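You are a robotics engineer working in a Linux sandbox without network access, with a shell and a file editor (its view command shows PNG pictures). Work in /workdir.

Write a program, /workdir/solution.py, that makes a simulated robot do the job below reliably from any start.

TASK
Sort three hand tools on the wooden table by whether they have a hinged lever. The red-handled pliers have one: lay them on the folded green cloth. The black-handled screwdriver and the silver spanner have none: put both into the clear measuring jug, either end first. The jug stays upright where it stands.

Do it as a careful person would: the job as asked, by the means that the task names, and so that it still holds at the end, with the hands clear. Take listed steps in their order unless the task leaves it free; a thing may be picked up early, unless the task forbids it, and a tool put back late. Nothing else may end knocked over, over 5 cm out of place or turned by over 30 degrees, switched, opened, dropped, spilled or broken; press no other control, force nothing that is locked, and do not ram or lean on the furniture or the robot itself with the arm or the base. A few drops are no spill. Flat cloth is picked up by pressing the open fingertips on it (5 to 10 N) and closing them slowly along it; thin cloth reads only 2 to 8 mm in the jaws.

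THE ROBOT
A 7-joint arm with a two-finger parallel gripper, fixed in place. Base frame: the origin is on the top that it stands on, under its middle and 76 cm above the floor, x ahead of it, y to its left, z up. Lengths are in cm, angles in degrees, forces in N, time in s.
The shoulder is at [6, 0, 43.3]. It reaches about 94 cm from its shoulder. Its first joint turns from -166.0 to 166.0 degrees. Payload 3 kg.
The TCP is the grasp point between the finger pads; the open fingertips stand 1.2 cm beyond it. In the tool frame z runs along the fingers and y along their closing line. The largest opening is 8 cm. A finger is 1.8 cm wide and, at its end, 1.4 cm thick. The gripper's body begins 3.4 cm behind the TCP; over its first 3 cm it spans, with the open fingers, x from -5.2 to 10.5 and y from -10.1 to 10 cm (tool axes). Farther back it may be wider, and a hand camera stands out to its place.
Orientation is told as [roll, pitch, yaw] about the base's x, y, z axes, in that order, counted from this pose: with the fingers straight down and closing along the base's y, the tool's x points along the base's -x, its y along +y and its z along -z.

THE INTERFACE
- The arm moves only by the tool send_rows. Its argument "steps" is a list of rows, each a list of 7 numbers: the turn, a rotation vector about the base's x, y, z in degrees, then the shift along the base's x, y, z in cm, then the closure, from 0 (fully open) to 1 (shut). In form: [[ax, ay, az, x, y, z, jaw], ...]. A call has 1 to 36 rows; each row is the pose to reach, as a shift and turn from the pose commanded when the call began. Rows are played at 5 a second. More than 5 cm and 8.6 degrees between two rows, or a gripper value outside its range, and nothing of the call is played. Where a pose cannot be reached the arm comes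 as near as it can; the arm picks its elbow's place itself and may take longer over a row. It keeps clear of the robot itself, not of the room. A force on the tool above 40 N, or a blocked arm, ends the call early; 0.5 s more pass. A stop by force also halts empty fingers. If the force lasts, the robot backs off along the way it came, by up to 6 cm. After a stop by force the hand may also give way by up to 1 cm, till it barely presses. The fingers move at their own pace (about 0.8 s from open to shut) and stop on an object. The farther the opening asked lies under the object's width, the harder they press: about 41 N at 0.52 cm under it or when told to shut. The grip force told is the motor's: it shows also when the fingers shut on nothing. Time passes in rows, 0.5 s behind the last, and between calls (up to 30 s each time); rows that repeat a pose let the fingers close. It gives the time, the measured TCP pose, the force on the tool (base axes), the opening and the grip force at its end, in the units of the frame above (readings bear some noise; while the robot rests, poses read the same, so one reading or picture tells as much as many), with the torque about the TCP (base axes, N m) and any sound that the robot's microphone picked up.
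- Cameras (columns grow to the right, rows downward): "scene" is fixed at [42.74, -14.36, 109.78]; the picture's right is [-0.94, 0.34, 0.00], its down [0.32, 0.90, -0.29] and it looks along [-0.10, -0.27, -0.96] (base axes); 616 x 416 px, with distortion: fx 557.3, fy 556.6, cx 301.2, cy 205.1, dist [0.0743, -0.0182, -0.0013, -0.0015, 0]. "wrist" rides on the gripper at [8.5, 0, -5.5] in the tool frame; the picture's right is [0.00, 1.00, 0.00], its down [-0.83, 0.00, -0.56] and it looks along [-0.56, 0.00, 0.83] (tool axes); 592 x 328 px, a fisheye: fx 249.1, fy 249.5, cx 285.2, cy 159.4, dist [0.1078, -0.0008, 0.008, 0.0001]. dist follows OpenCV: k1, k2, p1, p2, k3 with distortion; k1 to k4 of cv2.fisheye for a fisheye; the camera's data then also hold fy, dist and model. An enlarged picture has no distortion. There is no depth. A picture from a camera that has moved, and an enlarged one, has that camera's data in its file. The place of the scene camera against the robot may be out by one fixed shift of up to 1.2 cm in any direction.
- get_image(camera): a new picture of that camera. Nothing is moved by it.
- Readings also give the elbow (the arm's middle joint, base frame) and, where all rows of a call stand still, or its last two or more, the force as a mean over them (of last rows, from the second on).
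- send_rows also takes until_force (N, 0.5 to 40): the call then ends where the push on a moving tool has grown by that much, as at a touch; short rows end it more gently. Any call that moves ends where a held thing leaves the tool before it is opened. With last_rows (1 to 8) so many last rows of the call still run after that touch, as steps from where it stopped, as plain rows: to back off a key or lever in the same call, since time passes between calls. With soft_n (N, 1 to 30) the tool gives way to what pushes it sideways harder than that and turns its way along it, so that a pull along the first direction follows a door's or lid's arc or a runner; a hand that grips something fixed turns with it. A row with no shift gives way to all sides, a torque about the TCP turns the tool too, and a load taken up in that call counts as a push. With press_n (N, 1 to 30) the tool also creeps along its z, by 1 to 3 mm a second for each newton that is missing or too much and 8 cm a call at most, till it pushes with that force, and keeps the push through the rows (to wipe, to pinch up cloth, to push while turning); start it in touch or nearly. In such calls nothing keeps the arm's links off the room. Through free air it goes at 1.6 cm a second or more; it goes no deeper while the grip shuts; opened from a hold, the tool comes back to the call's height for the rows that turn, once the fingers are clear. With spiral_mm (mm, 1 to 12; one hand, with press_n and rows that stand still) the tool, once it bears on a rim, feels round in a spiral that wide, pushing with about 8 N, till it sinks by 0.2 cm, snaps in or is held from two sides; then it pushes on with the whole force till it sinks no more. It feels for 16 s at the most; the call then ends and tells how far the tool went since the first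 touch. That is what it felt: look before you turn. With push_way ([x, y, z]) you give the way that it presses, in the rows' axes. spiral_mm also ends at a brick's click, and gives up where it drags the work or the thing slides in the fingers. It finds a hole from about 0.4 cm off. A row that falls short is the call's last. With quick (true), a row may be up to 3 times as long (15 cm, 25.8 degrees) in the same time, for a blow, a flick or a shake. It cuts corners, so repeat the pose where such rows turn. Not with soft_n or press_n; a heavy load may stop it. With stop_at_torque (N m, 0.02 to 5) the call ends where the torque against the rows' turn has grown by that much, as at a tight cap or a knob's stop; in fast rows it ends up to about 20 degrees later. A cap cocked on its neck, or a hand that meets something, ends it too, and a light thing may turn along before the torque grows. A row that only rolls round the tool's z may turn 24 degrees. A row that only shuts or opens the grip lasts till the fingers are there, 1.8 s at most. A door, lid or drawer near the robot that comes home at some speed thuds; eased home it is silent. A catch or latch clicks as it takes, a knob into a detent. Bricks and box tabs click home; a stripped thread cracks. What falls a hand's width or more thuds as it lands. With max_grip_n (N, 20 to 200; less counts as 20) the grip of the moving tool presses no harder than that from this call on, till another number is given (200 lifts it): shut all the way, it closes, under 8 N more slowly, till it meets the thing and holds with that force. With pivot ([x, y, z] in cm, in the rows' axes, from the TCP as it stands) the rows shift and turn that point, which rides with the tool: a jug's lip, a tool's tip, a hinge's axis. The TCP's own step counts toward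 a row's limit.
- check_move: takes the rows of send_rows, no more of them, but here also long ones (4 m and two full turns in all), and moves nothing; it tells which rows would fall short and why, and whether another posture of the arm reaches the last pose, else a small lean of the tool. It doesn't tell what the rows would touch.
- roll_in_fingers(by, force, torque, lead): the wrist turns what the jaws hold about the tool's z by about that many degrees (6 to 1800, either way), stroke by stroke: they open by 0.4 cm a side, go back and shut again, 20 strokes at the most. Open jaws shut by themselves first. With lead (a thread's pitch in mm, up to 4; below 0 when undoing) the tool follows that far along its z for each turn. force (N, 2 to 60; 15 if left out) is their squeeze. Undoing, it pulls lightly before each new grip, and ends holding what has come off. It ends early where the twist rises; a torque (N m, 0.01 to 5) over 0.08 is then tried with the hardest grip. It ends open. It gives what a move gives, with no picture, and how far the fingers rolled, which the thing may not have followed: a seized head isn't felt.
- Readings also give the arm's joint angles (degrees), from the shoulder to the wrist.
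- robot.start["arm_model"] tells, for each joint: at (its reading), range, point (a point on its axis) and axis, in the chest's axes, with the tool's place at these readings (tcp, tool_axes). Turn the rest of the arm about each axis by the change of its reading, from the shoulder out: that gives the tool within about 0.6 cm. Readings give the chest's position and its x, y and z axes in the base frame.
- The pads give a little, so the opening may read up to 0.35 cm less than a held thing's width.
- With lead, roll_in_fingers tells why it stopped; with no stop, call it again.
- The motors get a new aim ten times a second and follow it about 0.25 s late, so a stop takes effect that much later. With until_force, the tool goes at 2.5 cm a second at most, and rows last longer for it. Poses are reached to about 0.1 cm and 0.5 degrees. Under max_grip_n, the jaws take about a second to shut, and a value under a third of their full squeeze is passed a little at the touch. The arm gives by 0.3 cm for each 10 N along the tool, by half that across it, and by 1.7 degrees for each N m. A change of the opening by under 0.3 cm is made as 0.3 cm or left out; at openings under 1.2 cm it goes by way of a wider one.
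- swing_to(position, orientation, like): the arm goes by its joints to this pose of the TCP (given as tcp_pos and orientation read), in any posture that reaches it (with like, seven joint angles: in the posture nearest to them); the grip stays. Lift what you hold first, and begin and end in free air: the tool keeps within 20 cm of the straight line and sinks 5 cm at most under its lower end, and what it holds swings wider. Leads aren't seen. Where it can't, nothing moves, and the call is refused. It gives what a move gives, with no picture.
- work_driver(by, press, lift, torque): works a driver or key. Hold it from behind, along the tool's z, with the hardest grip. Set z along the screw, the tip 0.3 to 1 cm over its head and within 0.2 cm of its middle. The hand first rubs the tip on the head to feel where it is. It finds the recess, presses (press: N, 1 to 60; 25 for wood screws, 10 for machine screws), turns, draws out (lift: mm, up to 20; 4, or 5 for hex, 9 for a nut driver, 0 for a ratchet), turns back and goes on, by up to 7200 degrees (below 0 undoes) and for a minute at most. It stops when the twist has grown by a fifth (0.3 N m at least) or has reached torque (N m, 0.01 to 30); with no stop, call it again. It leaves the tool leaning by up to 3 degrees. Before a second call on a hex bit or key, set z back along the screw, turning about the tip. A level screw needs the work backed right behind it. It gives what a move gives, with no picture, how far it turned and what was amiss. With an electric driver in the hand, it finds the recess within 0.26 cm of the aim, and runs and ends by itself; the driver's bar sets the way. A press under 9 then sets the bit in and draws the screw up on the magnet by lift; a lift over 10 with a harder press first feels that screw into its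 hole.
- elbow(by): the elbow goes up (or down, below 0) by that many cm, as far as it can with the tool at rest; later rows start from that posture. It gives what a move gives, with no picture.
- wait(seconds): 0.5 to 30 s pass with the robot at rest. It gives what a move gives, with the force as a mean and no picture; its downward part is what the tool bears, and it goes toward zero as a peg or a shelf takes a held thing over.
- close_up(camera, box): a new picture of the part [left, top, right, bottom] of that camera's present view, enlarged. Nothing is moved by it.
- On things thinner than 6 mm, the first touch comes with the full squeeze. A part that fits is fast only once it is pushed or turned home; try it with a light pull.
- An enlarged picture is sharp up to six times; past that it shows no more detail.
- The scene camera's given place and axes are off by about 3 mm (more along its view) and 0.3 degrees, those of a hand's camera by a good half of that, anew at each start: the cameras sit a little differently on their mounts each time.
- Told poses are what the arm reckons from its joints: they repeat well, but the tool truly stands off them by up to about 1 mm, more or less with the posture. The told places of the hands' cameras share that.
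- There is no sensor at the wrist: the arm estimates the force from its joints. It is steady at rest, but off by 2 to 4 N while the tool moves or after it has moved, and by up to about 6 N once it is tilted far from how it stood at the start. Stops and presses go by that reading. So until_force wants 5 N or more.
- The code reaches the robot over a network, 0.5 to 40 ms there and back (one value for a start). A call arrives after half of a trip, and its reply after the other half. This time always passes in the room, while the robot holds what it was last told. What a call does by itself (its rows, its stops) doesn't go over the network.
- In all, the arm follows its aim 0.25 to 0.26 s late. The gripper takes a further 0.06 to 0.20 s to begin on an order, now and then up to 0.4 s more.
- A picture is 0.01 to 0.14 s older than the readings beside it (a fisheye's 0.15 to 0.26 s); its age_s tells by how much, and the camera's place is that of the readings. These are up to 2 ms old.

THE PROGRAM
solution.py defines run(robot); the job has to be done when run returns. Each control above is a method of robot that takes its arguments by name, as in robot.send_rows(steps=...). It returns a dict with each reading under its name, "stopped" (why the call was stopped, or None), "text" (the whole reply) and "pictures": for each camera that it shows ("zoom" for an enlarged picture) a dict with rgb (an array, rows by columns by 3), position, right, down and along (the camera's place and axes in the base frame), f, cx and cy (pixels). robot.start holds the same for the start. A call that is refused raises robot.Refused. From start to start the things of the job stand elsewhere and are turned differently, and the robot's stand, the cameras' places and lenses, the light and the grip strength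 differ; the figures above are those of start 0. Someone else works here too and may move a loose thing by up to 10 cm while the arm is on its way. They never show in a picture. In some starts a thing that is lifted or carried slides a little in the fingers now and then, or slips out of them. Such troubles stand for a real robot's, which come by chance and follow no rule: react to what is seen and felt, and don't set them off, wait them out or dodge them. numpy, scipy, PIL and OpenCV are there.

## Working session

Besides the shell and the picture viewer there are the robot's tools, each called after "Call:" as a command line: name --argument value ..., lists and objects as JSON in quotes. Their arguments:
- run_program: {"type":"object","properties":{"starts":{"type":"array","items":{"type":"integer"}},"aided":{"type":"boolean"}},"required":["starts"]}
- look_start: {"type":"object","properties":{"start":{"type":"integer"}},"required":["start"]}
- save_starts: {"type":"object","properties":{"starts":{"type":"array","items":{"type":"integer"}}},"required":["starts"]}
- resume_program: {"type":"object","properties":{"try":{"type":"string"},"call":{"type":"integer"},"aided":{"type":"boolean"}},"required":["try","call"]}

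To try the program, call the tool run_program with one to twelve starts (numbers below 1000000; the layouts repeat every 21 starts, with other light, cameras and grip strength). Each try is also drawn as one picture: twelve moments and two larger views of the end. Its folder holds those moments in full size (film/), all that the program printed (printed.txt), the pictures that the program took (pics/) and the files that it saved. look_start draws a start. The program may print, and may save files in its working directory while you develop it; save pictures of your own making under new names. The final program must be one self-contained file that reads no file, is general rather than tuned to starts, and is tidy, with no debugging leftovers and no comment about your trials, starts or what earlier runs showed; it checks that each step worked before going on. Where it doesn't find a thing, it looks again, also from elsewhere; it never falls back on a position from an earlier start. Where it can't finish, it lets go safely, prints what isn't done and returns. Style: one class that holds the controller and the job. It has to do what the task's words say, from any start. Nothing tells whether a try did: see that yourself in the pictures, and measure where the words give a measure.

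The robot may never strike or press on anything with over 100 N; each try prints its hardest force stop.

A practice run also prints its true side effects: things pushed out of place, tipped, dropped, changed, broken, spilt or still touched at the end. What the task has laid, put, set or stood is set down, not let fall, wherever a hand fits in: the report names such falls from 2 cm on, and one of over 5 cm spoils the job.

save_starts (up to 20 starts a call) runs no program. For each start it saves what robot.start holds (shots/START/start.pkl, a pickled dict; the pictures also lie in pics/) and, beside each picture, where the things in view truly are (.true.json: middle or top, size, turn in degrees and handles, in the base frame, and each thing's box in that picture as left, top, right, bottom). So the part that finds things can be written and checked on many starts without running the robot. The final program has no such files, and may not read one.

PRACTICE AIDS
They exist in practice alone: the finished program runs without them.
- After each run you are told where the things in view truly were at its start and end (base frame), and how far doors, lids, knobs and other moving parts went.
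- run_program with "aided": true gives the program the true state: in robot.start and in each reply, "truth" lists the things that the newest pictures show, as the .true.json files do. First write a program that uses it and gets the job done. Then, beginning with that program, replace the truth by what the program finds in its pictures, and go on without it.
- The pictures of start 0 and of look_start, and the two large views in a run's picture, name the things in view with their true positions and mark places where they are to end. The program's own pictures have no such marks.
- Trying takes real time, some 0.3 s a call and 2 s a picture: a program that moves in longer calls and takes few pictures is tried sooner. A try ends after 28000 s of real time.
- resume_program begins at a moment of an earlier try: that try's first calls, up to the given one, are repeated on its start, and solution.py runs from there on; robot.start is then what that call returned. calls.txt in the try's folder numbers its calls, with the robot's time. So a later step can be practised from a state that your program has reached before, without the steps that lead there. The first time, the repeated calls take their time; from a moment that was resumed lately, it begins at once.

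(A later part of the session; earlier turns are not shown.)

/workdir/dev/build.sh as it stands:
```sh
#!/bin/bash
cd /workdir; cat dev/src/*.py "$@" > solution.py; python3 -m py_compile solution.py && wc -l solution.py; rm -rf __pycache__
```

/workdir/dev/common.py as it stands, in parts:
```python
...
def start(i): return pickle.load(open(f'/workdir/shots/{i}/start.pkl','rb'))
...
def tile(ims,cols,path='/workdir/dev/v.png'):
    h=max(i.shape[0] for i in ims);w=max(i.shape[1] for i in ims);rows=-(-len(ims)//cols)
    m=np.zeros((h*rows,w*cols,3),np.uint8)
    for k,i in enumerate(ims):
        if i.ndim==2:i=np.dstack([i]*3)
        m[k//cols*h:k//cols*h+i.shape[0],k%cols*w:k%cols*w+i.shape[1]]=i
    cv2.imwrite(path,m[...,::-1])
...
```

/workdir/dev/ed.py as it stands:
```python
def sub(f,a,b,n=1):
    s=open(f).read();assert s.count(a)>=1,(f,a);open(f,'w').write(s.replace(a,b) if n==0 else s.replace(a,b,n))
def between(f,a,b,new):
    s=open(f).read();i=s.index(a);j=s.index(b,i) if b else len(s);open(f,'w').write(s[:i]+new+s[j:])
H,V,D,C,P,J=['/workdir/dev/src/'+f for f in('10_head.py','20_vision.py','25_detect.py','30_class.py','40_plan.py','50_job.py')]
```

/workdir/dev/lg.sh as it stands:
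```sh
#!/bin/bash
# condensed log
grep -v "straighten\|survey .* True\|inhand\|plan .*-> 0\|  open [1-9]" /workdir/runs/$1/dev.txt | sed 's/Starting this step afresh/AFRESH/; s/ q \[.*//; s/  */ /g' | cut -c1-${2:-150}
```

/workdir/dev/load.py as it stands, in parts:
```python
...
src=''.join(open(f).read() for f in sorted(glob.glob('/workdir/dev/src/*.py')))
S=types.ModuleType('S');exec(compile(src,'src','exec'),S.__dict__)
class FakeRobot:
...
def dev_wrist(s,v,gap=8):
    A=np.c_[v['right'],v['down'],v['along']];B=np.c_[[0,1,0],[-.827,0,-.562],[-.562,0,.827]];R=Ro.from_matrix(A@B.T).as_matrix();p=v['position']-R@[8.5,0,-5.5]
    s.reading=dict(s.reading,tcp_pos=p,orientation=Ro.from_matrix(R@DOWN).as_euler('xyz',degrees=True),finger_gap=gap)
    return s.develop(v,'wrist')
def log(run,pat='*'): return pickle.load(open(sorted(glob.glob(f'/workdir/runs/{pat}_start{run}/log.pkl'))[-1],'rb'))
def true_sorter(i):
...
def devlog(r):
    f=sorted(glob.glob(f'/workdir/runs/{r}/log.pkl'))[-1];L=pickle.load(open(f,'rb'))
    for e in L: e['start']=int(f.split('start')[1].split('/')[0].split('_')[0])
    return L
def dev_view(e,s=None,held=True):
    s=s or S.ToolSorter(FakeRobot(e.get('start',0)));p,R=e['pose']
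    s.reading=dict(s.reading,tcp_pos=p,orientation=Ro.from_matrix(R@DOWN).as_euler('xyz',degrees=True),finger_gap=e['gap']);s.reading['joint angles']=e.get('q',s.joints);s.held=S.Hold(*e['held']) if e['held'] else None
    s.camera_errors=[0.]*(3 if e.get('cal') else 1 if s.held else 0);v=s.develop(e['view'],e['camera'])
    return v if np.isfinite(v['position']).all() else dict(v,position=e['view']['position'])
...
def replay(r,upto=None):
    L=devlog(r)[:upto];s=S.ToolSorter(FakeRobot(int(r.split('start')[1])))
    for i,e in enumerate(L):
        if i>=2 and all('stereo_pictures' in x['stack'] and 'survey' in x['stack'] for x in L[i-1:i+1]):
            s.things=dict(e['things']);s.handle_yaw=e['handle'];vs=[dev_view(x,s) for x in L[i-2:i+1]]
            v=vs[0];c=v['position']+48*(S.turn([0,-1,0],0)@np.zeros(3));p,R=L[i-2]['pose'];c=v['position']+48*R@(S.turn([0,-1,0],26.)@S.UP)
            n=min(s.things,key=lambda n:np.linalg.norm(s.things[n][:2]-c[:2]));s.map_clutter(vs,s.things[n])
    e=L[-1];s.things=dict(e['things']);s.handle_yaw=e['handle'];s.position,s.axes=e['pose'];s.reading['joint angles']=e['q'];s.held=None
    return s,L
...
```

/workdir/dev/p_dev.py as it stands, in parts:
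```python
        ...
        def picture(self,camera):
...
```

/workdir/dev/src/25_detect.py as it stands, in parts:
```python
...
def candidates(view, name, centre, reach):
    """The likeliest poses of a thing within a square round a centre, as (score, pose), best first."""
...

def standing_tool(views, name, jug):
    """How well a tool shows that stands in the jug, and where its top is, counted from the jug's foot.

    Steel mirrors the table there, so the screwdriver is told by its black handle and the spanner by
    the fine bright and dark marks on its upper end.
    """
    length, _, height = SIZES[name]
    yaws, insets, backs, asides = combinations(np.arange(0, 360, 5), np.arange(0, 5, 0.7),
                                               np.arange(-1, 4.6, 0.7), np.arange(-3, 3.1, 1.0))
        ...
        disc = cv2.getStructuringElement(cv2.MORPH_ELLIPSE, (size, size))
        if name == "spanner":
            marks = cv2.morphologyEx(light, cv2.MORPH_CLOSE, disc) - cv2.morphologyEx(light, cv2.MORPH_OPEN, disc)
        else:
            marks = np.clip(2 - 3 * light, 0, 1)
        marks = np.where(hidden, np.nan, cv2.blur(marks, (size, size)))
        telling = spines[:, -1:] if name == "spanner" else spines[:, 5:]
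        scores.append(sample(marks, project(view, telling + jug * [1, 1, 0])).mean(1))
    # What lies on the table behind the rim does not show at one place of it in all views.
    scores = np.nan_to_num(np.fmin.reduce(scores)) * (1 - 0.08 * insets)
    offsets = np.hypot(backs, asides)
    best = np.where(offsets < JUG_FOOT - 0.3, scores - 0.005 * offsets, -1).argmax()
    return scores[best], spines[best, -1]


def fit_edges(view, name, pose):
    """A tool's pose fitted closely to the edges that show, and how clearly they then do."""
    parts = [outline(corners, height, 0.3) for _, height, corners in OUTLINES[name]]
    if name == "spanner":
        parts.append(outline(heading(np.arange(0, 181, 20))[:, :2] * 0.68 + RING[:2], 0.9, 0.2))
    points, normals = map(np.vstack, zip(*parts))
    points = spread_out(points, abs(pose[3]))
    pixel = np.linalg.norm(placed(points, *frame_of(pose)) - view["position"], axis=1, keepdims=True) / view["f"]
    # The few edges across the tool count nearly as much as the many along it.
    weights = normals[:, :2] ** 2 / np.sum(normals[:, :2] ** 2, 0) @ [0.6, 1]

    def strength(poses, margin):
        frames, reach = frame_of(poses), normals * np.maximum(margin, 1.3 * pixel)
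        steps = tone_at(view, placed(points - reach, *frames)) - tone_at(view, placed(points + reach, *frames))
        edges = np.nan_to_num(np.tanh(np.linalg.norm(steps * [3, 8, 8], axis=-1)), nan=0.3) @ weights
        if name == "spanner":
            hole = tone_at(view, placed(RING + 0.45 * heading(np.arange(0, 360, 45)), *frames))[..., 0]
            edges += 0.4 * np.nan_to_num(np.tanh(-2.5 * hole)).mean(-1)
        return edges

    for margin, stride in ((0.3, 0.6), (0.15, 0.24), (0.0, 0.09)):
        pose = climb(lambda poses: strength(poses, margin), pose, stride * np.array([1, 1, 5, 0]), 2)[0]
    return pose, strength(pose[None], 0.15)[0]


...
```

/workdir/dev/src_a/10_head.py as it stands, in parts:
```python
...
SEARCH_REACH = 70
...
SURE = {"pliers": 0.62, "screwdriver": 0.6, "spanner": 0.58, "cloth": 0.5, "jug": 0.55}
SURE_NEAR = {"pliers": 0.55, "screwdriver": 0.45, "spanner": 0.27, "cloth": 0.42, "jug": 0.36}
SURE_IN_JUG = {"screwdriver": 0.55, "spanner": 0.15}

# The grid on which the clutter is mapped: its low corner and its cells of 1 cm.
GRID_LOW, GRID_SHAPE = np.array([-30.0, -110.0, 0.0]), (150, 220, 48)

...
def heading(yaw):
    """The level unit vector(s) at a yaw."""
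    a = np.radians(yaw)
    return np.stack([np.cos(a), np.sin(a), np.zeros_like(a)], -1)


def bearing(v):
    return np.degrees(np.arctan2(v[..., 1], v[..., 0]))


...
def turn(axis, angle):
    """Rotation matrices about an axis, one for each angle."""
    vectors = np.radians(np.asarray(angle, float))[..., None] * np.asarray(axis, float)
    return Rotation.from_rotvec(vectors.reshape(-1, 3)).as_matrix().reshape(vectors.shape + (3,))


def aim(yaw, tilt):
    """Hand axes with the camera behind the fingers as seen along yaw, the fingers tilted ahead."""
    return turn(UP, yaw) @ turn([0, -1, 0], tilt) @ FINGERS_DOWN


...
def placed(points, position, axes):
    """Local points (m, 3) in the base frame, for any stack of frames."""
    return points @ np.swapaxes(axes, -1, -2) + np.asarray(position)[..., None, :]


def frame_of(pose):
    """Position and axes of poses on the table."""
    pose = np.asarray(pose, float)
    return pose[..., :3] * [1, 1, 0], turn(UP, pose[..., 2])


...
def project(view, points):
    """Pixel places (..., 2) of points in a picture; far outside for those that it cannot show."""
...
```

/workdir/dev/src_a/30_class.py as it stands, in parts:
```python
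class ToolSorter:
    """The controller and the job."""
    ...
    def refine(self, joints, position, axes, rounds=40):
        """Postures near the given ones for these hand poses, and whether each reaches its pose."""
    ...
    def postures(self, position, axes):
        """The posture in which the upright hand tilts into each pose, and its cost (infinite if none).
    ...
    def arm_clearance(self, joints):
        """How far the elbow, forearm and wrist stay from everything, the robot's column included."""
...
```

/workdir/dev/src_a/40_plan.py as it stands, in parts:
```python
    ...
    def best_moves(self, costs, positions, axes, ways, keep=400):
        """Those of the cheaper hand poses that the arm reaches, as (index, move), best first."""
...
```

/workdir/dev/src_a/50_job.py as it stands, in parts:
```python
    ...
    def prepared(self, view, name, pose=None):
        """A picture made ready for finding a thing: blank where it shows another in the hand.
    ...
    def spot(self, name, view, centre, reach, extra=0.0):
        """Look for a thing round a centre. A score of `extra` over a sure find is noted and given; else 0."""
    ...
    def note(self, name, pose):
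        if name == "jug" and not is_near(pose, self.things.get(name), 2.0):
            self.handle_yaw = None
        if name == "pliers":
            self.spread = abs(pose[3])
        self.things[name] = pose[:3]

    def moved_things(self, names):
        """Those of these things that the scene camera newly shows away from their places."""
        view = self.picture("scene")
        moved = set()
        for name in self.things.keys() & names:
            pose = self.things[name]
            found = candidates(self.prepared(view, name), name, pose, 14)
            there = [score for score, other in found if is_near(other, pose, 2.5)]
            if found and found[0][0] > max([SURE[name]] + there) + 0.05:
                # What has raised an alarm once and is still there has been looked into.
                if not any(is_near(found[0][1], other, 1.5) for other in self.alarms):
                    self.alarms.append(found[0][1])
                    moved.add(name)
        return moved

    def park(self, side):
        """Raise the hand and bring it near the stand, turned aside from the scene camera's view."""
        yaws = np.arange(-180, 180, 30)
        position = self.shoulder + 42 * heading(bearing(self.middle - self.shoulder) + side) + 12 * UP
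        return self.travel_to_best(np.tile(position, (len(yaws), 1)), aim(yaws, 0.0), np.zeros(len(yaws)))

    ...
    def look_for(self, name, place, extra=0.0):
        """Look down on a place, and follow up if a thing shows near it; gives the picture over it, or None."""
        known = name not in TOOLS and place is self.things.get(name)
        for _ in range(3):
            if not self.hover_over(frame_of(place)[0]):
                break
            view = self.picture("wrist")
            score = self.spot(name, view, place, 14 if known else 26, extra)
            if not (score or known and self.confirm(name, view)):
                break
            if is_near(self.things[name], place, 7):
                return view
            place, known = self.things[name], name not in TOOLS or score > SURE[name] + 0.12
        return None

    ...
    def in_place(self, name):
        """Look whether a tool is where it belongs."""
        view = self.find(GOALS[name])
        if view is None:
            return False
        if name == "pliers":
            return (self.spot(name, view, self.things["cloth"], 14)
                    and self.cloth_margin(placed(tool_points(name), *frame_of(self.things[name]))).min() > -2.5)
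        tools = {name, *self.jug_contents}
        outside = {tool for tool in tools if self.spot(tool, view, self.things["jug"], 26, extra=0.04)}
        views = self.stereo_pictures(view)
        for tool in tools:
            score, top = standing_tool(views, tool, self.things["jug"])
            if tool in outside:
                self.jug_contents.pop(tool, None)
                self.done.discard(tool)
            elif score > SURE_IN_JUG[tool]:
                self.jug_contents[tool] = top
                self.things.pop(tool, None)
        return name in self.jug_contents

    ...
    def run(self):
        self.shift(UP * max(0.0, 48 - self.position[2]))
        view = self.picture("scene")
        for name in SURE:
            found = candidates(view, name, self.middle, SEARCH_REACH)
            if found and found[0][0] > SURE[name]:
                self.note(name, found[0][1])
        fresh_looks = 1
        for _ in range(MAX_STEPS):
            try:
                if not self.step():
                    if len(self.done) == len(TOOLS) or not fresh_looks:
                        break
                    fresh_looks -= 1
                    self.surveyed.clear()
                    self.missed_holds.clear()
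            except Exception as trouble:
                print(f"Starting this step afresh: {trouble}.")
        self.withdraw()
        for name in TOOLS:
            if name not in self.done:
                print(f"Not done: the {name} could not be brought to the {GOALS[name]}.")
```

View /workdir/dev/v.png

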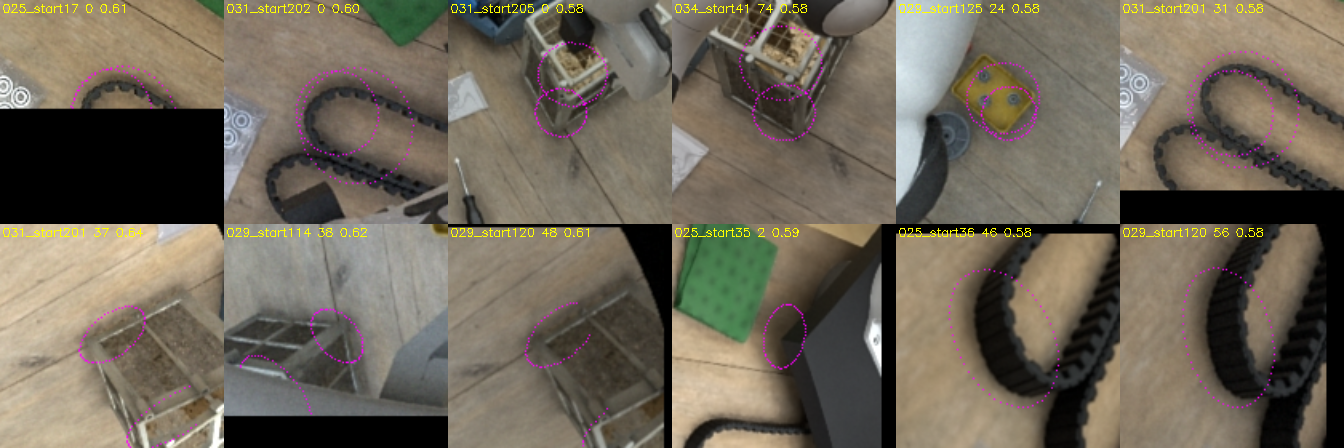

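```bash
cd /workdir/dev && python3 - <<'E'
from ed import *
sub(H,'''SURE_IN_JUG = {"screwdriver": 0.55, "spanner": 0.15}
''','''SURE_IN_JUG = {"screwdriver": 0.55, "spanner": 0.15}
# How much more it takes while its place is not known. Shadows look somewhat like the clear jug.
DOUBT = Counter(jug=0.08)
''')
sub(J,'''            score = self.spot(name, view, place, 14 if known else 26, extra)
''','''            score = self.spot(name, view, place, *((14, extra) if known else (26, extra + DOUBT[name])))
''')
sub(J,'''            if found and found[0][0] > SURE[name]:
                self.note(name, found[0][1])''','''            if found and found[0][0] > SURE[name] + DOUBT[name]:
                self.note(name, found[0][1])''')
E
cat > t_tool.py <<'E'
from load import *
import warnings;warnings.simplefilter('ignore')
from multiprocessing import Pool
cv2.setNumThreads(1)
def one(f):
    r=f.split('/')[-2];out=[];L=devlog(r)
    s=S.ToolSorter(FakeRobot(L[0]['start']));TR={}
    for e in L[::-1]: TR.update({k:t for k,t in e['T'].items() if 'yaw' in t})
    for i,e in enumerate(L):
        TR.update({k:t for k,t in e['T'].items() if 'yaw' in t})
        if e['camera']!='wrist' or 'look_for' not in e['stack'] or e['held']: continue
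        s.things=dict(e['things']);v0=dev_view(e,s);p,R=e['pose'];c0=v0['position']+48*R@(S.turn([0,-1,0],26.)@S.UP)
        for n in S.TOOLS:
            if n not in TR: continue
            c=S.candidates(s.prepared(v0,n),n,c0,26);t=np.array(TR[n]['centre'])
            fa=[(a,p) for a,p in c if np.linalg.norm(p[:2]-t[:2])>14]
            if fa: out.append((r,i,n,*fa[0],np.linalg.norm((fa[0][1][:2]-c0[:2]))))
    return out
if __name__=='__main__':
    fs=sorted(glob.glob('/workdir/runs/*/log.pkl'))[-45:]
    with Pool(2) as p: R=sum(p.map(one,fs,1),[])
    pickle.dump(R,open('/tmp/tools.pkl','wb'))
    for n in S.TOOLS:
        X=[r for r in R if r[2]==n];print(n,S.SURE[n],len(X),np.percentile([r[3] for r in X],[50,90,99,100]).round(2),[(r[0],r[1],round(float(r[3]),2),round(r[5])) for r in sorted(X,key=lambda r:-r[3])[:4]])
E
time timeout 570 python3 t_tool.py
```

```text
pliers 0.62 165 [0.42 0.45 0.48 0.49] [('030_start112', 4, 0.49, 27), ('030_start112', 47, 0.48, 31), ('029_start112', 2, 0.48, 27), ('029_start114', 46, 0.48, 24)]
spanner 0.58 315 [0.45 0.52 0.61 0.72] [('029_start107', 8, 0.72, 19), ('029_start109', 11, 0.69, 6), ('037_start230', 25, 0.62, 18), ('031_start204', 14, 0.61, 15)]
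screwdriver 0.6 277 [0.33 0.43 0.52 0.57] [('034_start41', 23, 0.57, 13), ('037_start223', 5, 0.54, 7), ('037_start223', 109, 0.53, 8), ('033_start20', 20, 0.52, 17)]
real	3m29.305s
user	6m50.075s
sys	0m5.573s
```

```bash
cd /workdir/runs/036_start230 && python3 - <<'E'
import glob,cv2,numpy as np,sys
sys.path.insert(0,'/workdir/dev')
from common import tile
T={int(l.split()[0]):l.split()[1] for l in open('calls.txt')}
fs=sorted(glob.glob('pics/*.png'));print([(f[5:-4],T.get(int(f[5:8]))) for f in fs if 190<float(T.get(int(f[5:8]),0))<300])
sel=[f for f in fs if 190<float(T.get(int(f[5:8]),0))<275][:9];ims=[]
for f in sel:
    im=cv2.imread(f)[...,::-1].copy();im=cv2.resize(im,None,fx=.85,fy=.85);cv2.putText(im,f[5:-4]+' '+T[int(f[5:8])],(4,14),0,.5,(255,255,0));ims.append(im)
tile(ims,3,'/workdir/dev/v2.png')
E
```

```text
[('151_wrist', '195.6'), ('161_wrist', '207.1'), ('178_scene', '230.2'), ('186_wrist', '241.4'), ('190_wrist', '253.1'), ('193_wrist', '258.6'), ('202_wrist', '268.4'), ('215_wrist', '280.4'), ('218_scene', '281.6'), ('220_scene', '284.8'), ('223_scene', '287.2'), ('232_wrist', '298.3')]
```

View /workdir/dev/v2.png

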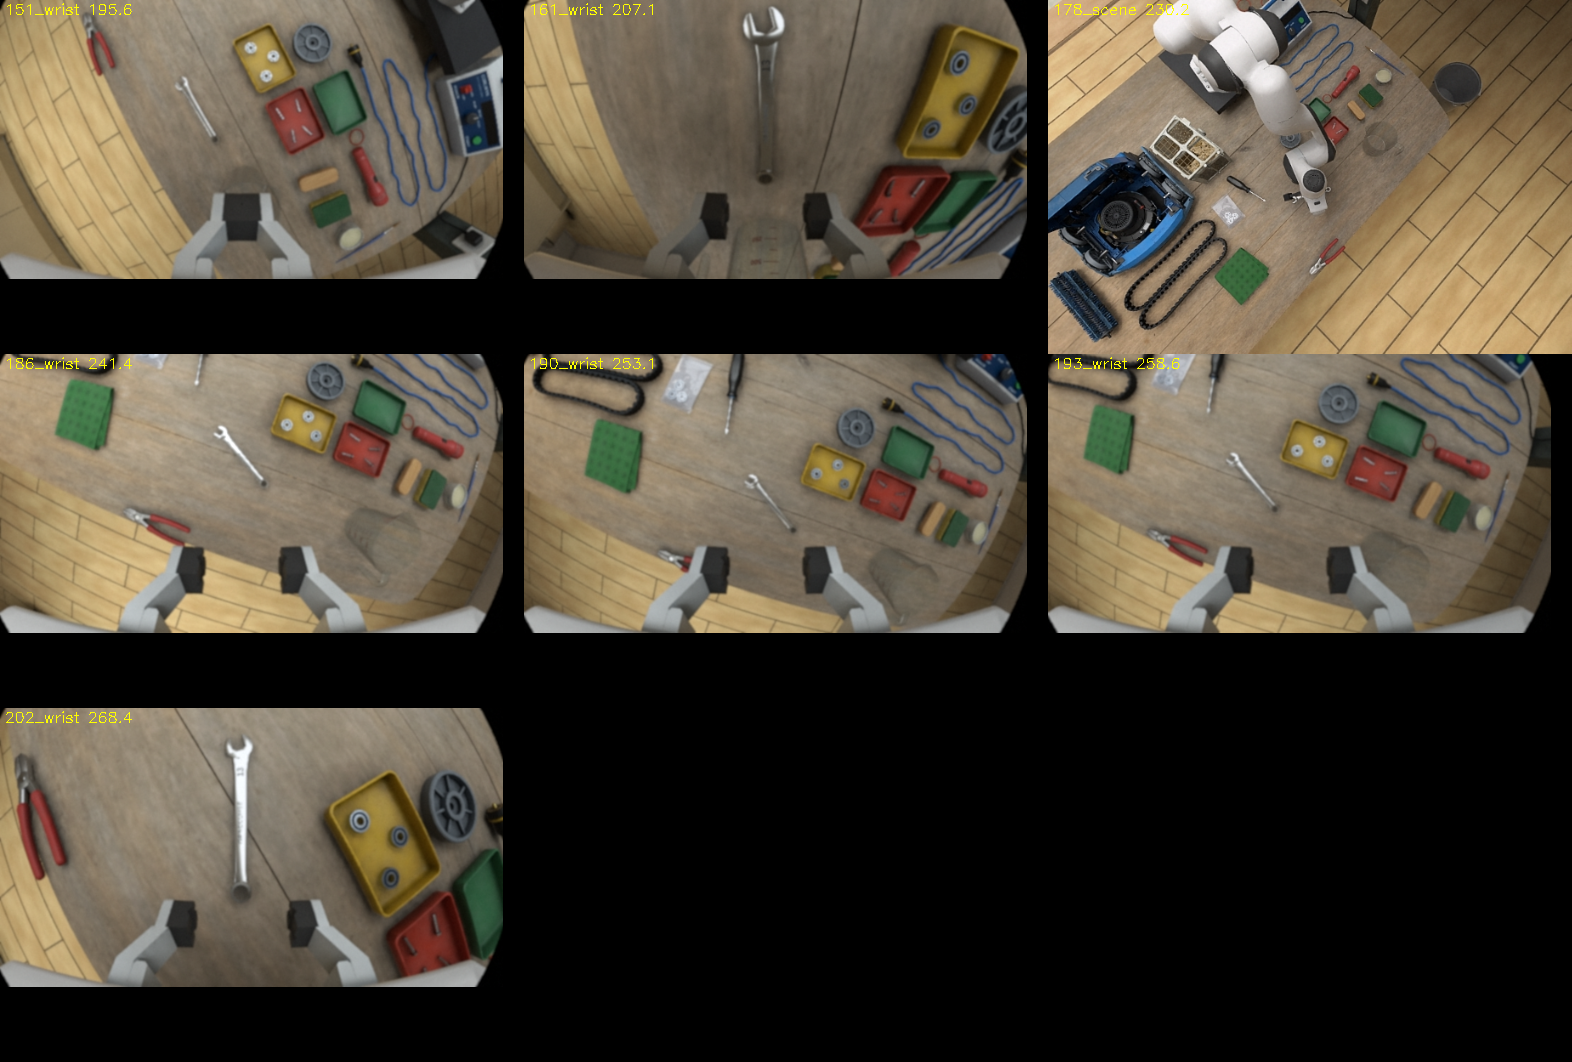

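```bash
cd /workdir/dev && cat > t_v3.py <<'E'
from load import *
ims=[]
d='/workdir/runs/036_start230/pics/';fs=[f for f in sorted(glob.glob(d+'*_wrist.png')) if int(f[-13:-10])>=232][:3]
for f in fs:
    c=json.load(open(f[:-4]+'.json'));c={k:np.array(v) if isinstance(v,list) else v for k,v in c.items()}
    im=cv2.imread(f)[...,::-1].copy();p=project(c,np.array([72,23.5,10.])).astype(int)
    im=cv2.resize(np.pad(im,((99,99),(99,99),(0,0)))[p[1]+44:p[1]+154,p[0]+44:p[0]+154],None,fx=2.2,fy=2.2,interpolation=cv2.INTER_CUBIC);cv2.putText(im,f[-13:-4],(2,12),0,.4,(255,255,0));ims.append(im)
R=pickle.load(open('/tmp/tools.pkl','rb'))
for r in sorted([r for r in R if r[2]=='spanner'],key=lambda r:-r[3])[:7]:
    e=devlog(r[0])[r[1]];im=e['view']['rgb'].copy();pose=r[4]
    for q in S.project(e['view'],S.placed(np.array([[-9.5,0,.5],[9.5,0,.5]]),*S.frame_of(pose))): cv2.circle(im,(int(q[0]),int(q[1])),1,(255,0,255),-1)
    p=S.project(e['view'],pose[:3]*[1,1,0]).astype(int)
    im=cv2.resize(np.pad(im,((99,99),(99,99),(0,0)))[p[1]+44:p[1]+154,p[0]+44:p[0]+154],None,fx=2.2,fy=2.2,interpolation=cv2.INTER_CUBIC);cv2.putText(im,f'{r[0]} {r[1]} {r[3]:.2f}',(2,12),0,.4,(255,255,0));ims.append(im)
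tile(ims,5)
E
python3 t_v3.py; grep -h "leaning spanner" ../runs/0{29,30,31,32,33,34,37}*/dev.txt | awk '{print $5}' | sort -n | tr '\n' ' '
```

```text
0.04 0.07 0.09 0.09 0.13 0.13 0.18 0.2 0.21 0.21 0.21 0.22 0.22 0.22 0.24 0.25 0.25 0.25 0.25 0.26 0.26 0.26 0.27 0.27 0.27 0.28 0.28 0.29 0.29 0.29 0.3 0.3 0.3 0.31 0.31 0.31 0.31 0.31 0.32 0.32 0.32 0.32 0.33 0.33 0.33 0.33 0.34 0.34 0.34 0.34 0.35 0.35 0.36 0.37 0.39 0.4 0.41 0.42 0.44 0.45 grep: ../runs/032*/dev.txt: No such file or directory
```

View /workdir/dev/v.png

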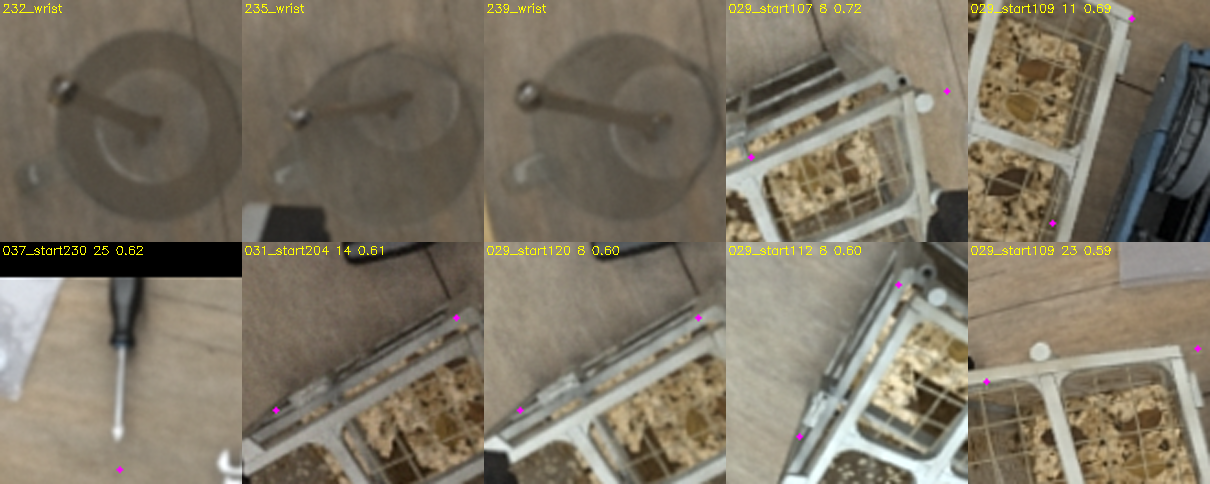

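```bash
cd /workdir/dev && cat > t_230.py <<'E'
from load import *
import warnings;warnings.simplefilter('ignore')
np.set_printoptions(suppress=True,precision=2,linewidth=200)
d='/workdir/runs/036_start230/pics/';fs=[f for f in sorted(glob.glob(d+'*_wrist.png')) if int(f[-13:-10])>=232]
print([f[-13:-10] for f in fs])
s=S.ToolSorter(FakeRobot(230));vs=[]
for f in fs[:3]:
    c=json.load(open(f[:-4]+'.json'));c={k:np.array(v) if isinstance(v,list) and k!='dist' else v for k,v in c.items()};c['rgb']=cv2.imread(f)[...,::-1].copy()
    vs.append(dev_wrist(s,c,4.6))
print(s.spot('jug',vs[0],np.array([72.,24,0]),14),s.things)
print(S.candidates(s.prepared(vs[0],'spanner'),'spanner',s.things['jug'],26))
print(S.standing_tool(vs,'spanner',s.things['jug']),[round(float(S.standing_tool([v],'spanner',s.things['jug'])[0]),2) for v in vs])
E
python3 t_230.py; grep -h -B1 -A2 "leaning spanner #[0-9]* 0\.\(0\|1[0-4]\)" ../runs/0{29,30,31,33,34,37}*/dev.txt | grep -v "^--" | grep "leaning spanner\|in_place" | cut -c1-130
```

```text
['232', '235', '239', '247', '256', '266', '269', '272', '282', '305', '308', '311', '320', '333', '348', '367', '370', '373', '382', '399', '407', '410', '413', '422', '435', '451', '461', '464', '467', '477', '485', '495', '504', '527', '535', '543', '552', '560']
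0.8081790924072265 {'jug': array([70.2 , 24.02,  0.  ])}
[(np.float64(0.49523196307554834), array([ 87.4 ,  21.62, 270.  ,   0.  ])), (np.float64(0.49361463492620195), array([87.28, 27.78, 90.76,  0.  ])), (np.float64(0.47381408160459837), array([ 87.3 ,  24.82, 269.38,   0.  ])), (np.float64(0.4653479868996726), array([87.18, 25.38, 91.38,  0.  ]))]
(np.float64(0.13111050426959991), array([ 4.86, -2.81, 15.55])) [0.25, 0.13, 0.28]
  247   leaning spanner #30 0.07 top [75.5  3.3 15.8] true [62.5, 17.5, 0.4]
  247 in_place spanner -> False
  180   leaning spanner #25 0.04 top [ 56.2 -66.2  15.8] true [50.0, -45.0, 0.4]
  180 in_place spanner -> False
  340   leaning spanner #43 0.09 top [66.2 59.5 16. ] true [58.4, 55.2, 0.4]
  340 in_place spanner -> False
  231   leaning spanner #31 0.09 top [55.3 54.2 15.8] true [55.5, 40.1, 0.4]
  231 in_place spanner -> False
  384   leaning spanner #46 0.13 top [88.4 31.2 16. ] true [85.6, 29.9, 7.9]
  384 in_place screwdriver -> True
  446   leaning spanner #55 0.13 top [68.3 29.2 15.8] true [69.4, 26.3, 8.5]
  446 in_place screwdriver -> True
```

```bash
cd /workdir/dev && cat > t_inj.py <<'E'
from load import *
import warnings;warnings.simplefilter('ignore')
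from multiprocessing import Pool
cv2.setNumThreads(1)
i0=src.index('def standing_tool');body=src[i0:src.index('def fit_edges')]
body=body[:body.index('    # What lies on the table behind')]+'    return np.array(scores),insets,np.hypot(backs,asides),spines[:,-1]\n'
exec(body.replace('standing_tool','st_raw'),S.__dict__)
def one(f):
    r=f.split('/')[-2];out=[];L=devlog(r);s=S.ToolSorter(FakeRobot(L[0]['start']))
    for i,e in enumerate(L):
        if 'q' not in e or 'stack' not in e: return []
        if i<2 or not all('stereo_pictures' in x['stack'] for x in L[i-1:i+1]) or 'jug' not in e['things']: continue
        v=L[i-2]['view'];p,R=L[i-2]['pose'];c0=v['position']+48*R@(S.turn([0,-1,0],26.)@S.UP);jug=e['things']['jug']
        if np.linalg.norm((c0-jug)[:2])>8: continue
        T={};[T.update(x['T']) for x in L[:i+1]]
        if 'spanner' not in T or 'jug' not in T: continue
        c=np.array(T['spanner']['centre']);inside=c[2]>5 and np.linalg.norm((c-jug)[:2])<7
        vs=[dev_view(x,s) for x in L[i-2:i+1]];sc,ins,off,top=S.st_raw(vs,'spanner',jug);m=off<4.7
        res=[]
        for agg in (lambda a:np.fmin.reduce(a),lambda a:np.exp(np.nanmean(np.log(a),0)),lambda a:1/np.nanmean(1/a,0),lambda a:np.nanmean(a,0)):
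            x=np.nan_to_num(agg(sc))*(1-.08*ins);res.append(x[m].max())
        out.append((r,i,inside,T.get('screwdriver',{}).get('centre',[0,0,0])[2]>5,*res))
    return out
if __name__=='__main__':
    fs=sorted(glob.glob('/workdir/runs/*/log.pkl'))[-70:]
    with Pool(2) as p: R=sum(p.map(one,fs,1),[])
    np.set_printoptions(suppress=True,precision=2,linewidth=200)
    for k,n in enumerate(['min','geo','harm','mean']):
        P=np.sort([r[4+k] for r in R if r[2]]);N=np.sort([r[4+k] for r in R if not r[2] and not r[3]])
        print(n,len(P),P[:8],len(N),N[-10:])
    print([(r[0],r[1],round(float(r[4]),2)) for r in sorted(R,key=lambda r:-r[4]) if not r[2]][:6])
E
time timeout 570 python3 t_inj.py
```

```text
min 106 [0.13 0.14 0.18 0.19 0.19 0.19 0.19 0.2 ] 84 [0.09 0.09 0.09 0.09 0.1  0.1  0.11 0.11 0.13 0.13]
geo 106 [0.17 0.21 0.22 0.22 0.23 0.23 0.23 0.23] 84 [0.11 0.12 0.12 0.12 0.12 0.13 0.13 0.15 0.15 0.22]
harm 106 [0.17 0.2  0.22 0.22 0.22 0.23 0.23 0.23] 84 [0.11 0.11 0.11 0.12 0.12 0.12 0.13 0.14 0.14 0.2 ]
mean 106 [0.18 0.22 0.22 0.22 0.23 0.23 0.23 0.23] 84 [0.12 0.12 0.12 0.13 0.13 0.14 0.15 0.15 0.19 0.27]
[('023_start16', 29, 0.24), ('010_start19', 4, 0.13), ('021_start15', 41, 0.13), ('021_start15', 87, 0.13), ('024_start35', 56, 0.12), ('024_start35', 44, 0.12)]
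real	0m6.643s
user	0m10.294s
sys	0m2.435s
```

```bash
cd /workdir/dev && python3 - <<'E'
from ed import *
sub(J,'''            score = self.spot(name, view, place, *((14, extra) if known else (26, extra + DOUBT[name])))
''','''            reach, doubt = (14, 0.0) if known else (26, DOUBT[name])
            score = self.spot(name, view, place, reach, extra + doubt)
''')
sub(J,'''            elif score > SURE_IN_JUG[tool]:
''','''            elif score > SURE_IN_JUG[tool] - 0.05 * (tool in self.delivered):
''')
sub(J,'''        view = self.picture("scene")
        for name in SURE:
            found = candidates(view, name, self.middle, SEARCH_REACH)
            if found and found[0][0] > SURE[name] + DOUBT[name]:
                self.note(name, found[0][1])
        fresh_looks = 1
''','''        self.glance()
        fresh_looks = 1
''')
sub(J,'''                    self.missed_holds.clear()
            except''','''                    self.missed_holds.clear()
                    self.park(45)
                    self.glance()
            except''')
sub(J,'''    def moved_things(self, names):''','''    def glance(self):
        """Note where the scene camera shows the things, but for tools that are in their places."""
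        view = self.picture("scene")
        for name in SURE:
            found = [] if name in self.done else candidates(self.prepared(view, name), name, self.middle, SEARCH_REACH)
            if found and found[0][0] > SURE[name] + DOUBT[name]:
                self.note(name, found[0][1])

    def moved_things(self, names):''')
E
diff -r src_a src; cd ..; dev/build.sh dev/p_dev.py; awk 'length>120' dev/src/*.py
```

```text
diff -r src_a/10_head.py src/10_head.py
98a99,100
> # How much more it takes while its place is not known. Shadows look somewhat like the clear jug.
> DOUBT = Counter(jug=0.08)
diff -r src_a/25_detect.py src/25_detect.py
36a37,44
> def green_part(view, positions, axes):
>     """How much of what shows within the cloth's edge is green, black aside, for a stack of frames."""
>     top = table_grid((0, 0), 6.6, 2.2).reshape(-1, 3) + SIZES["cloth"][2] * UP
>     tone = tone_at(view, placed(top, positions, axes))
>     green = (tone @ GREEN > 0.5) & (tone[..., 2] > 0)
>     return green.sum(-1, keepdims=True) / np.maximum(1, np.sum(green | (tone @ BLACK < 1.2), -1, keepdims=True))
> 
> 
57a66,69
>         if name == "cloth":
>             # A green tray is smaller, and what is blue has as little red in it as the cloth.
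>             edges *= bell(np.minimum(yellow, 0) / 0.25)
>             edges *= np.interp(green_part(view, positions, axes), [0.45, 0.78], [0, 1])
diff -r src_a/50_job.py src/50_job.py
46a47,54
>     def glance(self):
>         """Note where the scene camera shows the things, but for tools that are in their places."""
>         view = self.picture("scene")
>         for name in SURE:
>             found = [] if name in self.done else candidates(self.prepared(view, name), name, self.middle, SEARCH_REACH)
>             if found and found[0][0] > SURE[name] + DOUBT[name]:
>                 self.note(name, found[0][1])
> 
89c97,98
<             score = self.spot(name, view, place, 14 if known else 26, extra)
---
>             reach, doubt = (14, 0.0) if known else (26, DOUBT[name])
>             score = self.spot(name, view, place, reach, extra + doubt)
141c150
<             elif score > SURE_IN_JUG[tool]:
---
>             elif score > SURE_IN_JUG[tool] - 0.05 * (tool in self.delivered):
381,385c390
<         view = self.picture("scene")
<         for name in SURE:
<             found = candidates(view, name, self.middle, SEARCH_REACH)
<             if found and found[0][0] > SURE[name]:
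<                 self.note(name, found[0][1])
---
>         self.glance()
394a400,401
>                     self.park(45)
>                     self.glance()
1799 solution.py
```

Call:
run_program --starts '[223,112,204]' --aided true

```text
start 223: the program ran to its end; ended at 297 s after 213 calls; force stops 0; side effects: none; picture: runs/038_start223/film.png
truly, at the start (base frame, cm): pliers middle [40.0, 40.2, 0.8], turned -61.0 degrees; folded cleaning cloth middle [25.6, 19.9, 1.0], turned 107.0 degrees; cross-head screwdriver middle [29.9, 62.1, 1.4], turned 98.0 degrees; measuring jug middle [58.5, 57.3, 7.3], turned -139.0 degrees; spanner middle [62.4, 41.7, 0.4], turned 61.0 degrees; track link middle [14.2, 36.5, 1.4], turned to -0.0 degrees (shut 0.0, open 50.0); track link middle [13.4, 32.8, 1.4], turned to -0.0 degrees (shut 0.0, open 50.0)
truly, at the end (base frame, cm): pliers middle [25.4, 20.8, 2.8], turned -128.0 degrees; folded cleaning cloth middle [25.6, 19.9, 1.0], turned 107.0 degrees; cross-head screwdriver middle [59.1, 58.1, 8.5], turned -31.0 degrees; measuring jug middle [58.5, 57.3, 7.3], turned -138.0 degrees; spanner middle [59.4, 60.8, 8.5], turned -82.0 degrees; ball bearing middle [46.8, 68.5, 0.8], turned 45.0 degrees; yellow parts tray middle [48.1, 72.1, 1.1], turned 45.0 degrees; ball bearing middle [47.0, 73.8, 0.8], turned 45.0 degrees; ball bearing middle [51.6, 73.7, 0.8], turned 45.0 degrees
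truly, parts that move: track link turns from 0 (shut) to 50 (open) degrees: -0 at the start, -0 to -0 on the way, -0 at the end; track link turns from 0 (shut) to 50 (open) degrees: -0 at the start, -0 to -0 on the way, -0 at the end; track link turns from 0 (shut) to 50 (open) degrees: -0 at the start, -0 to -0 on the way, -0 at the end; track link turns from 0 (shut) to 50 (open) degrees: -0 at the start, -0 to -0 on the way, -0 at the end; track link turns from 0 (shut) to 50 (open) degrees: 0 at the start, 0 to 0 on the way, 0 at the end; track link turns from 0 (shut) to 50 (open) degrees: 0 at the start, 0 to 0 on the way, 0 at the end; track link turns from 0 (shut) to 50 (open) degrees: -0 at the start, -0 to -0 on the way, -0 at the end; track link turns from 0 (shut) to 50 (open) degrees: 0 at the start, 0 to 0 on the way, 0 at the end
  297 end ['pliers', 'screwdriver', 'spanner'] real 257

start 112: the program ran to its end; ended at 441 s after 318 calls; force stops 1, the hardest at 40 N; side effects: none; picture: runs/038_start112/film.png
truly, at the start (base frame, cm): pliers middle [42.4, 53.6, 0.8], turned 140.0 degrees; folded cleaning cloth middle [25.5, 33.6, 1.0], turned -125.0 degrees; cross-head screwdriver middle [20.2, 71.3, 1.4], turned -19.0 degrees; measuring jug middle [68.8, 62.4, 7.3], turned -104.0 degrees; spanner middle [42.3, 43.7, 0.4], turned 130.0 degrees
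truly, at the end (base frame, cm): pliers middle [26.7, 33.7, 2.8], turned 52.0 degrees; folded cleaning cloth middle [25.5, 33.6, 1.0], turned -125.0 degrees; cross-head screwdriver middle [68.9, 64.2, 8.5], turned -14.0 degrees; measuring jug middle [68.8, 62.4, 7.3], turned -104.0 degrees; spanner middle [67.6, 62.4, 8.4], turned 27.0 degrees; ball bearing middle [44.6, 73.7, 0.8], turned 45.0 degrees; ball bearing middle [39.7, 68.5, 0.8], turned 45.0 degrees; yellow parts tray middle [41.0, 72.1, 1.1], turned 45.0 degrees; pan-head screw middle [51.6, 79.2, 0.9], turned 53.0 degrees; ball bearing middle [39.9, 73.8, 0.8], turned 45.0 degrees
truly, parts that move: track link turns from 0 (shut) to 50 (open) degrees: -0 at the start, -0 to -0 on the way, -0 at the end; track link turns from 0 (shut) to 50 (open) degrees: -0 at the start, -0 to -0 on the way, -0 at the end; track link turns from 0 (shut) to 50 (open) degrees: 0 at the start, 0 to 0 on the way, 0 at the end; track link turns from 0 (shut) to 50 (open) degrees: -0 at the start, -0 to -0 on the way, -0 at the end; track link turns from 0 (shut) to 50 (open) degrees: 0 at the start, 0 to 0 on the way, 0 at the end; track link turns from 0 (shut) to 50 (open) degrees: 0 at the start, 0 to 0 on the way, 0 at the end; track link turns from 0 (shut) to 50 (open) degrees: 0 at the start, 0 to 0 on the way, 0 at the end; filter basket lid turns from 0 (shut) to 120 (open) degrees: 10.8 at the start, 10.8 to 10.8 on the way, 10.8 at the end
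137 Starting this step afresh: the spanner slipped out of the fingers.
  441 end ['pliers', 'screwdriver', 'spanner'] real 362

start 204: the program ran to its end; ended at 429 s after 303 calls; force stops 0; side effects: none; picture: runs/038_start204/film.png
truly, at the start (base frame, cm): pliers middle [34.5, 47.7, 0.8], turned 118.0 degrees; folded cleaning cloth middle [18.8, 14.0, 1.0], turned -140.0 degrees; cross-head screwdriver middle [20.4, 82.5, 1.4], turned -56.0 degrees; measuring jug middle [58.3, 71.1, 7.3], turned 49.0 degrees; spanner middle [62.6, 50.3, 0.4], turned 41.0 degrees
truly, at the end (base frame, cm): pliers middle [18.9, 13.2, 2.8], turned -5.0 degrees; folded cleaning cloth middle [18.8, 14.0, 1.0], turned -140.0 degrees; cross-head screwdriver middle [57.7, 70.2, 8.5], turned 154.0 degrees; measuring jug middle [58.2, 71.1, 7.3], turned 49.0 degrees; spanner middle [57.9, 72.8, 8.6], turned -95.0 degrees; ball bearing middle [46.8, 75.6, 0.8], turned 45.0 degrees; yellow parts tray middle [48.1, 79.2, 1.1], turned 45.0 degrees; ball bearing middle [47.0, 80.9, 0.8], turned 45.0 degrees; ball bearing middle [51.6, 80.7, 0.8], turned 45.0 degrees
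truly, parts that move: track link turns from 0 (shut) to 50 (open) degrees: -0 at the start, -0 to -0 on the way, -0 at the end; track link turns from 0 (shut) to 50 (open) degrees: -0 at the start, -0 to -0 on the way, -0 at the end; track link turns from 0 (shut) to 50 (open) degrees: -0 at the start, -0 to -0 on the way, -0 at the end; track link turns from 0 (shut) to 50 (open) degrees: -0 at the start, -0 to -0 on the way, -0 at the end; track link turns from 0 (shut) to 50 (open) degrees: 0 at the start, 0 to 0 on the way, 0 at the end; track link turns from 0 (shut) to 50 (open) degrees: -0 at the start, -0 to -0 on the way, -0 at the end; track link turns from 0 (shut) to 50 (open) degrees: 0 at the start, 0 to 0 on the way, 0 at the end; track link turns from 0 (shut) to 50 (open) degrees: 0 at the start, 0 to 0 on the way, 0 at the end
  429 end ['pliers', 'screwdriver', 'spanner'] real 361
```

```bash
cd /workdir; dev/lg.sh 038_start112 190 | head -42; echo; head -8 runs/038_start223/dev.txt | cut -c1-100; grep "cloth" runs/038_start204/dev.txt | cut -c1-100
```

```text
 18 spot jug #2 True 0.8 [-0.34 -0.35 0. ]
 24 survey jug -> (True, np.int64(256), -104.0)
 35 spot cloth #5 True 0.67 [-0.8 0.28 1.79]
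 51 spot screwdriver #8 True 0.86 [-0.11 0.28 0.47]
 67 spot spanner #11 False 0.5 [1.28 0.61 0.62]
 75 park -> False
 84 spot spanner #14 True 0.73 [ 0.29 -0.56 -0.09]
 93 spot spanner #15 False 0.5 [ 0.29 -0.56 -0.09]
 93 confirm spanner #15 True 0.5 0.5 [ 0.11 -0.2 -0.19]
 107 spot pliers #18 True 0.92 [-0.03 -0.26 0.71]
 114 plan spanner upright -> (6, 0.7)
 126 confirm spanner #21 True 0.77 0.75 [-0.04 0.07 0.27]
 133 open 0.0 gap 1.84 [47.2 37.8 1.5] tilt 37
 137 open 0.0 gap 0.0 [47.2 37.8 6.5] tilt 37
 137 release spanner [ 42.3 43.6 130. ] z 6.5
 137 PRINT AFRESH: the spanner slipped out of the fingers.
 149 spot spanner #23 False 0.49 [ 0.22 -0.06 1.04]
 160 spot spanner #25 False 0.48 [ 0.22 -0.06 1.04]
 171 park -> False
 181 spot spanner #27 True 0.76 [ 0.35 -0.57 -0.44]
 190 spot spanner #28 False 0.48 [ 0.35 -0.57 -0.44]
 190 confirm spanner #28 True 0.48 0.48 [ 0.13 -0.34 0.16]
 196 plan spanner upright -> (6, 0.7)
 209 confirm spanner #31 True 0.77 0.76 [-0.03 0.1 -0.07]
 216 open 0.0 gap 1.84 [47.1 37.4 1.5] tilt 37
 230 confirm jug #32 True 0.53 0.52 [-0.27 0.19 0. ]
 241 lower -> 0.21
 241 release spanner [ 69.8 64.1 -16.8] z 16.6
 260 spot jug #36 True 0.76 [-0.43 -0.34 0. ]
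 266 leaning spanner #36 0.21 top [64.6 60.6 15.5] true [67.5, 62.0, 8.5]
 266 in_place spanner -> True
 266 plan pliers flat -> (6, 0.4)
 276 confirm pliers #39 True 0.93 0.93 [ 0.36 -0.2 0.44]
 283 open 0.0 gap 4.81 [41.3 53.7 1.5] tilt 18
 297 check_hold -> same
 297 confirm cloth #40 True 0.52 0.0 [-1.12 0.09 -1.74]
 304 lower -> 0.04
 304 release pliers [26.2 34.5 53.3] z 3.6
 317 spot cloth #44 True 0.59 [0.42 0.33 0.13]
 317 spot pliers #44 True 0.93 [ 0.29 -0.08 0.69]
 317 in_place pliers -> True
 317 plan screwdriver flat -> (4, 0.4)

   16   spot jug #2 True 0.83 [ 0.12 -0.13  0.  ]
   23 survey jug -> (True, np.int64(224), -139.0)
   32   spot cloth #6 False 0.33 
   52   spot cloth #8 True 0.74 [-0.4   0.14  2.54]
   58 survey cloth -> True
   67   spot screwdriver #11 True 0.94 [ 0.02 -0.18  0.4 ]
   73 survey screwdriver -> True
   83   spot spanner #14 True 0.86 [ 0.16 -0.21 -0.72]
   38   spot cloth #5 True 0.62 [ 0.27  0.13 -0.68]
   43 survey cloth -> True
  169   confirm cloth #24 True 0.61 0.15 [-0.01  0.04  0.38]
  196   spot cloth #28 True 0.62 [ 0.29  0.16 -0.31]
```

```bash
cd /workdir && dev/lg.sh 038_start112 190 | tail -n +43; grep -n "stopped\|GLIDE" runs/038_start112/dev.txt | cut -c1-220
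```

```text
 327 confirm screwdriver #45 True 0.74 0.37 [-0.43 0.15 0.04]
 334 open 0.0 gap 3.08 [16.1 72.9 1.5] tilt 18
 348 lower -> 0.13
 348 release screwdriver [ 30. 55. -30.] z 1.5
 363 spot screwdriver #47 True 0.73 [0.11 0.27 0.37]
 369 plan screwdriver upright -> (6, 0.1)
 380 confirm screwdriver #50 True 0.81 0.83 [-0.21 0.22 0.76]
 387 open 0.0 gap 3.1 [24.6 58.3 1.6] tilt 37
 403 check_hold -> same
 403 confirm jug #51 True 0.65 0.54 [-0.49 0.41 0. ]
 414 lower -> 0.07
 414 release screwdriver [72.5 62.7 15.2] z 17.2
 420 TRUTH moved spanner [67.5, 62.0, 8.5] 33.0 -> [67.6, 62.4, 8.4] 27.0
 434 spot jug #55 True 0.75 [-0.21 -0.42 0. ]
 440 leaning spanner #55 0.25 top [64.7 61.3 16. ] true [67.6, 62.4, 8.4]
 440 leaning screwdriver #55 0.88 top [63.9 65.2 15.8] true [68.9, 64.2, 8.5]
 440 in_place screwdriver -> True
 441 end ['pliers', 'screwdriver', 'spanner']
```

```bash
cd /workdir/dev && cat > t_park.py <<'E'
from load import *
np.set_printoptions(suppress=True,precision=1,linewidth=200)
for i in range(21):
    s=true_sorter(i);o=[]
    for side in(-45,45):
        yaws=np.arange(-180,180,30);p=s.shoulder+42*S.heading(S.bearing(s.middle-s.shoulder)+side)+12*S.UP
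        P=np.tile(p,(12,1));o.append(len(s.best_moves(np.zeros(12),P,S.aim(yaws,0.),P[:,None])))
    print(i,round(float(S.bearing(s.middle-s.shoulder))),o,end=' | ')
s,L=replay('038_start112',14)
s.robot.start['pictures']['scene']=L[0]['view'];sc=L[0]['view'];s.middle=sc["position"]-sc["along"]*sc["position"][2]/sc["along"][2]
p=s.shoulder+42*S.heading(S.bearing(s.middle-s.shoulder)-45)+12*S.UP;P=np.tile(p,(12,1));print('\n',s.middle,p)
j,c=s.postures(P,S.aim(yaws,0.));print(c,j[:3],s.arm_clearance(j),s.refine(j,P,S.aim(yaws,0.),15)[1])
E
python3 t_park.py; awk '$2>126 && $2<138 || $2>209 && $2<218' ../runs/038_start112/calls.txt | tr '\n' ';'
```

```text
0 -60 [11, 11] | 1 14 [10, 10] | 2 8 [10, 10] | 3 -47 [10, 10] | 4 -41 [10, 10] | 5 7 [10, 10] | 6 52 [10, 10] | 7 58 [11, 0] | 8 5 [10, 10] | 9 3 [11, 11] | 10 61 [11, 0] | 11 12 [10, 10] | 12 -2 [11, 11] | 13 52 [10, 10] | 14 62 [11, 0] | 15 65 [10, 0] | 16 0 [11, 11] | 17 -9 [10, 10] | 18 15 [10, 10] | 19 46 [10, 10] | 20 -6 [10, 10] | 
 [29.4 48.2  0. ] [45.7 13.7 55.3]
[0.3 0.7 inf inf 0.4 0.1 0.  0.  0.  0.  0.  0.1] [[  19.1  -25.4    0.   126.6   -0.    78.8 -160.9]
 [  19.1  -25.4    0.   126.6   -0.    78.8 -190.9]
 [  70.4  -35.2  -39.6  125.6  -21.7   83.4 -201. ]] [ 9.   9.  22.4  9.   9.   9.   9.   9.   9.   9.   9.   9. ] [ True  True  True  True  True  True  True  True  True  True  True  True]
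104 126.1 s wait;105 126.1 s get_image;106 128.2 s send_rows;107 130.9 s send_rows;108 133.2 s send_rows;109 134.8 s send_rows;110 136.7 s send_rows;111 136.7 s get_image;112 137.2 s check_move;167 210.8 s send_rows;168 213.5 s send_rows;169 215.8 s send_rows;170 217.9 s send_rows;
```

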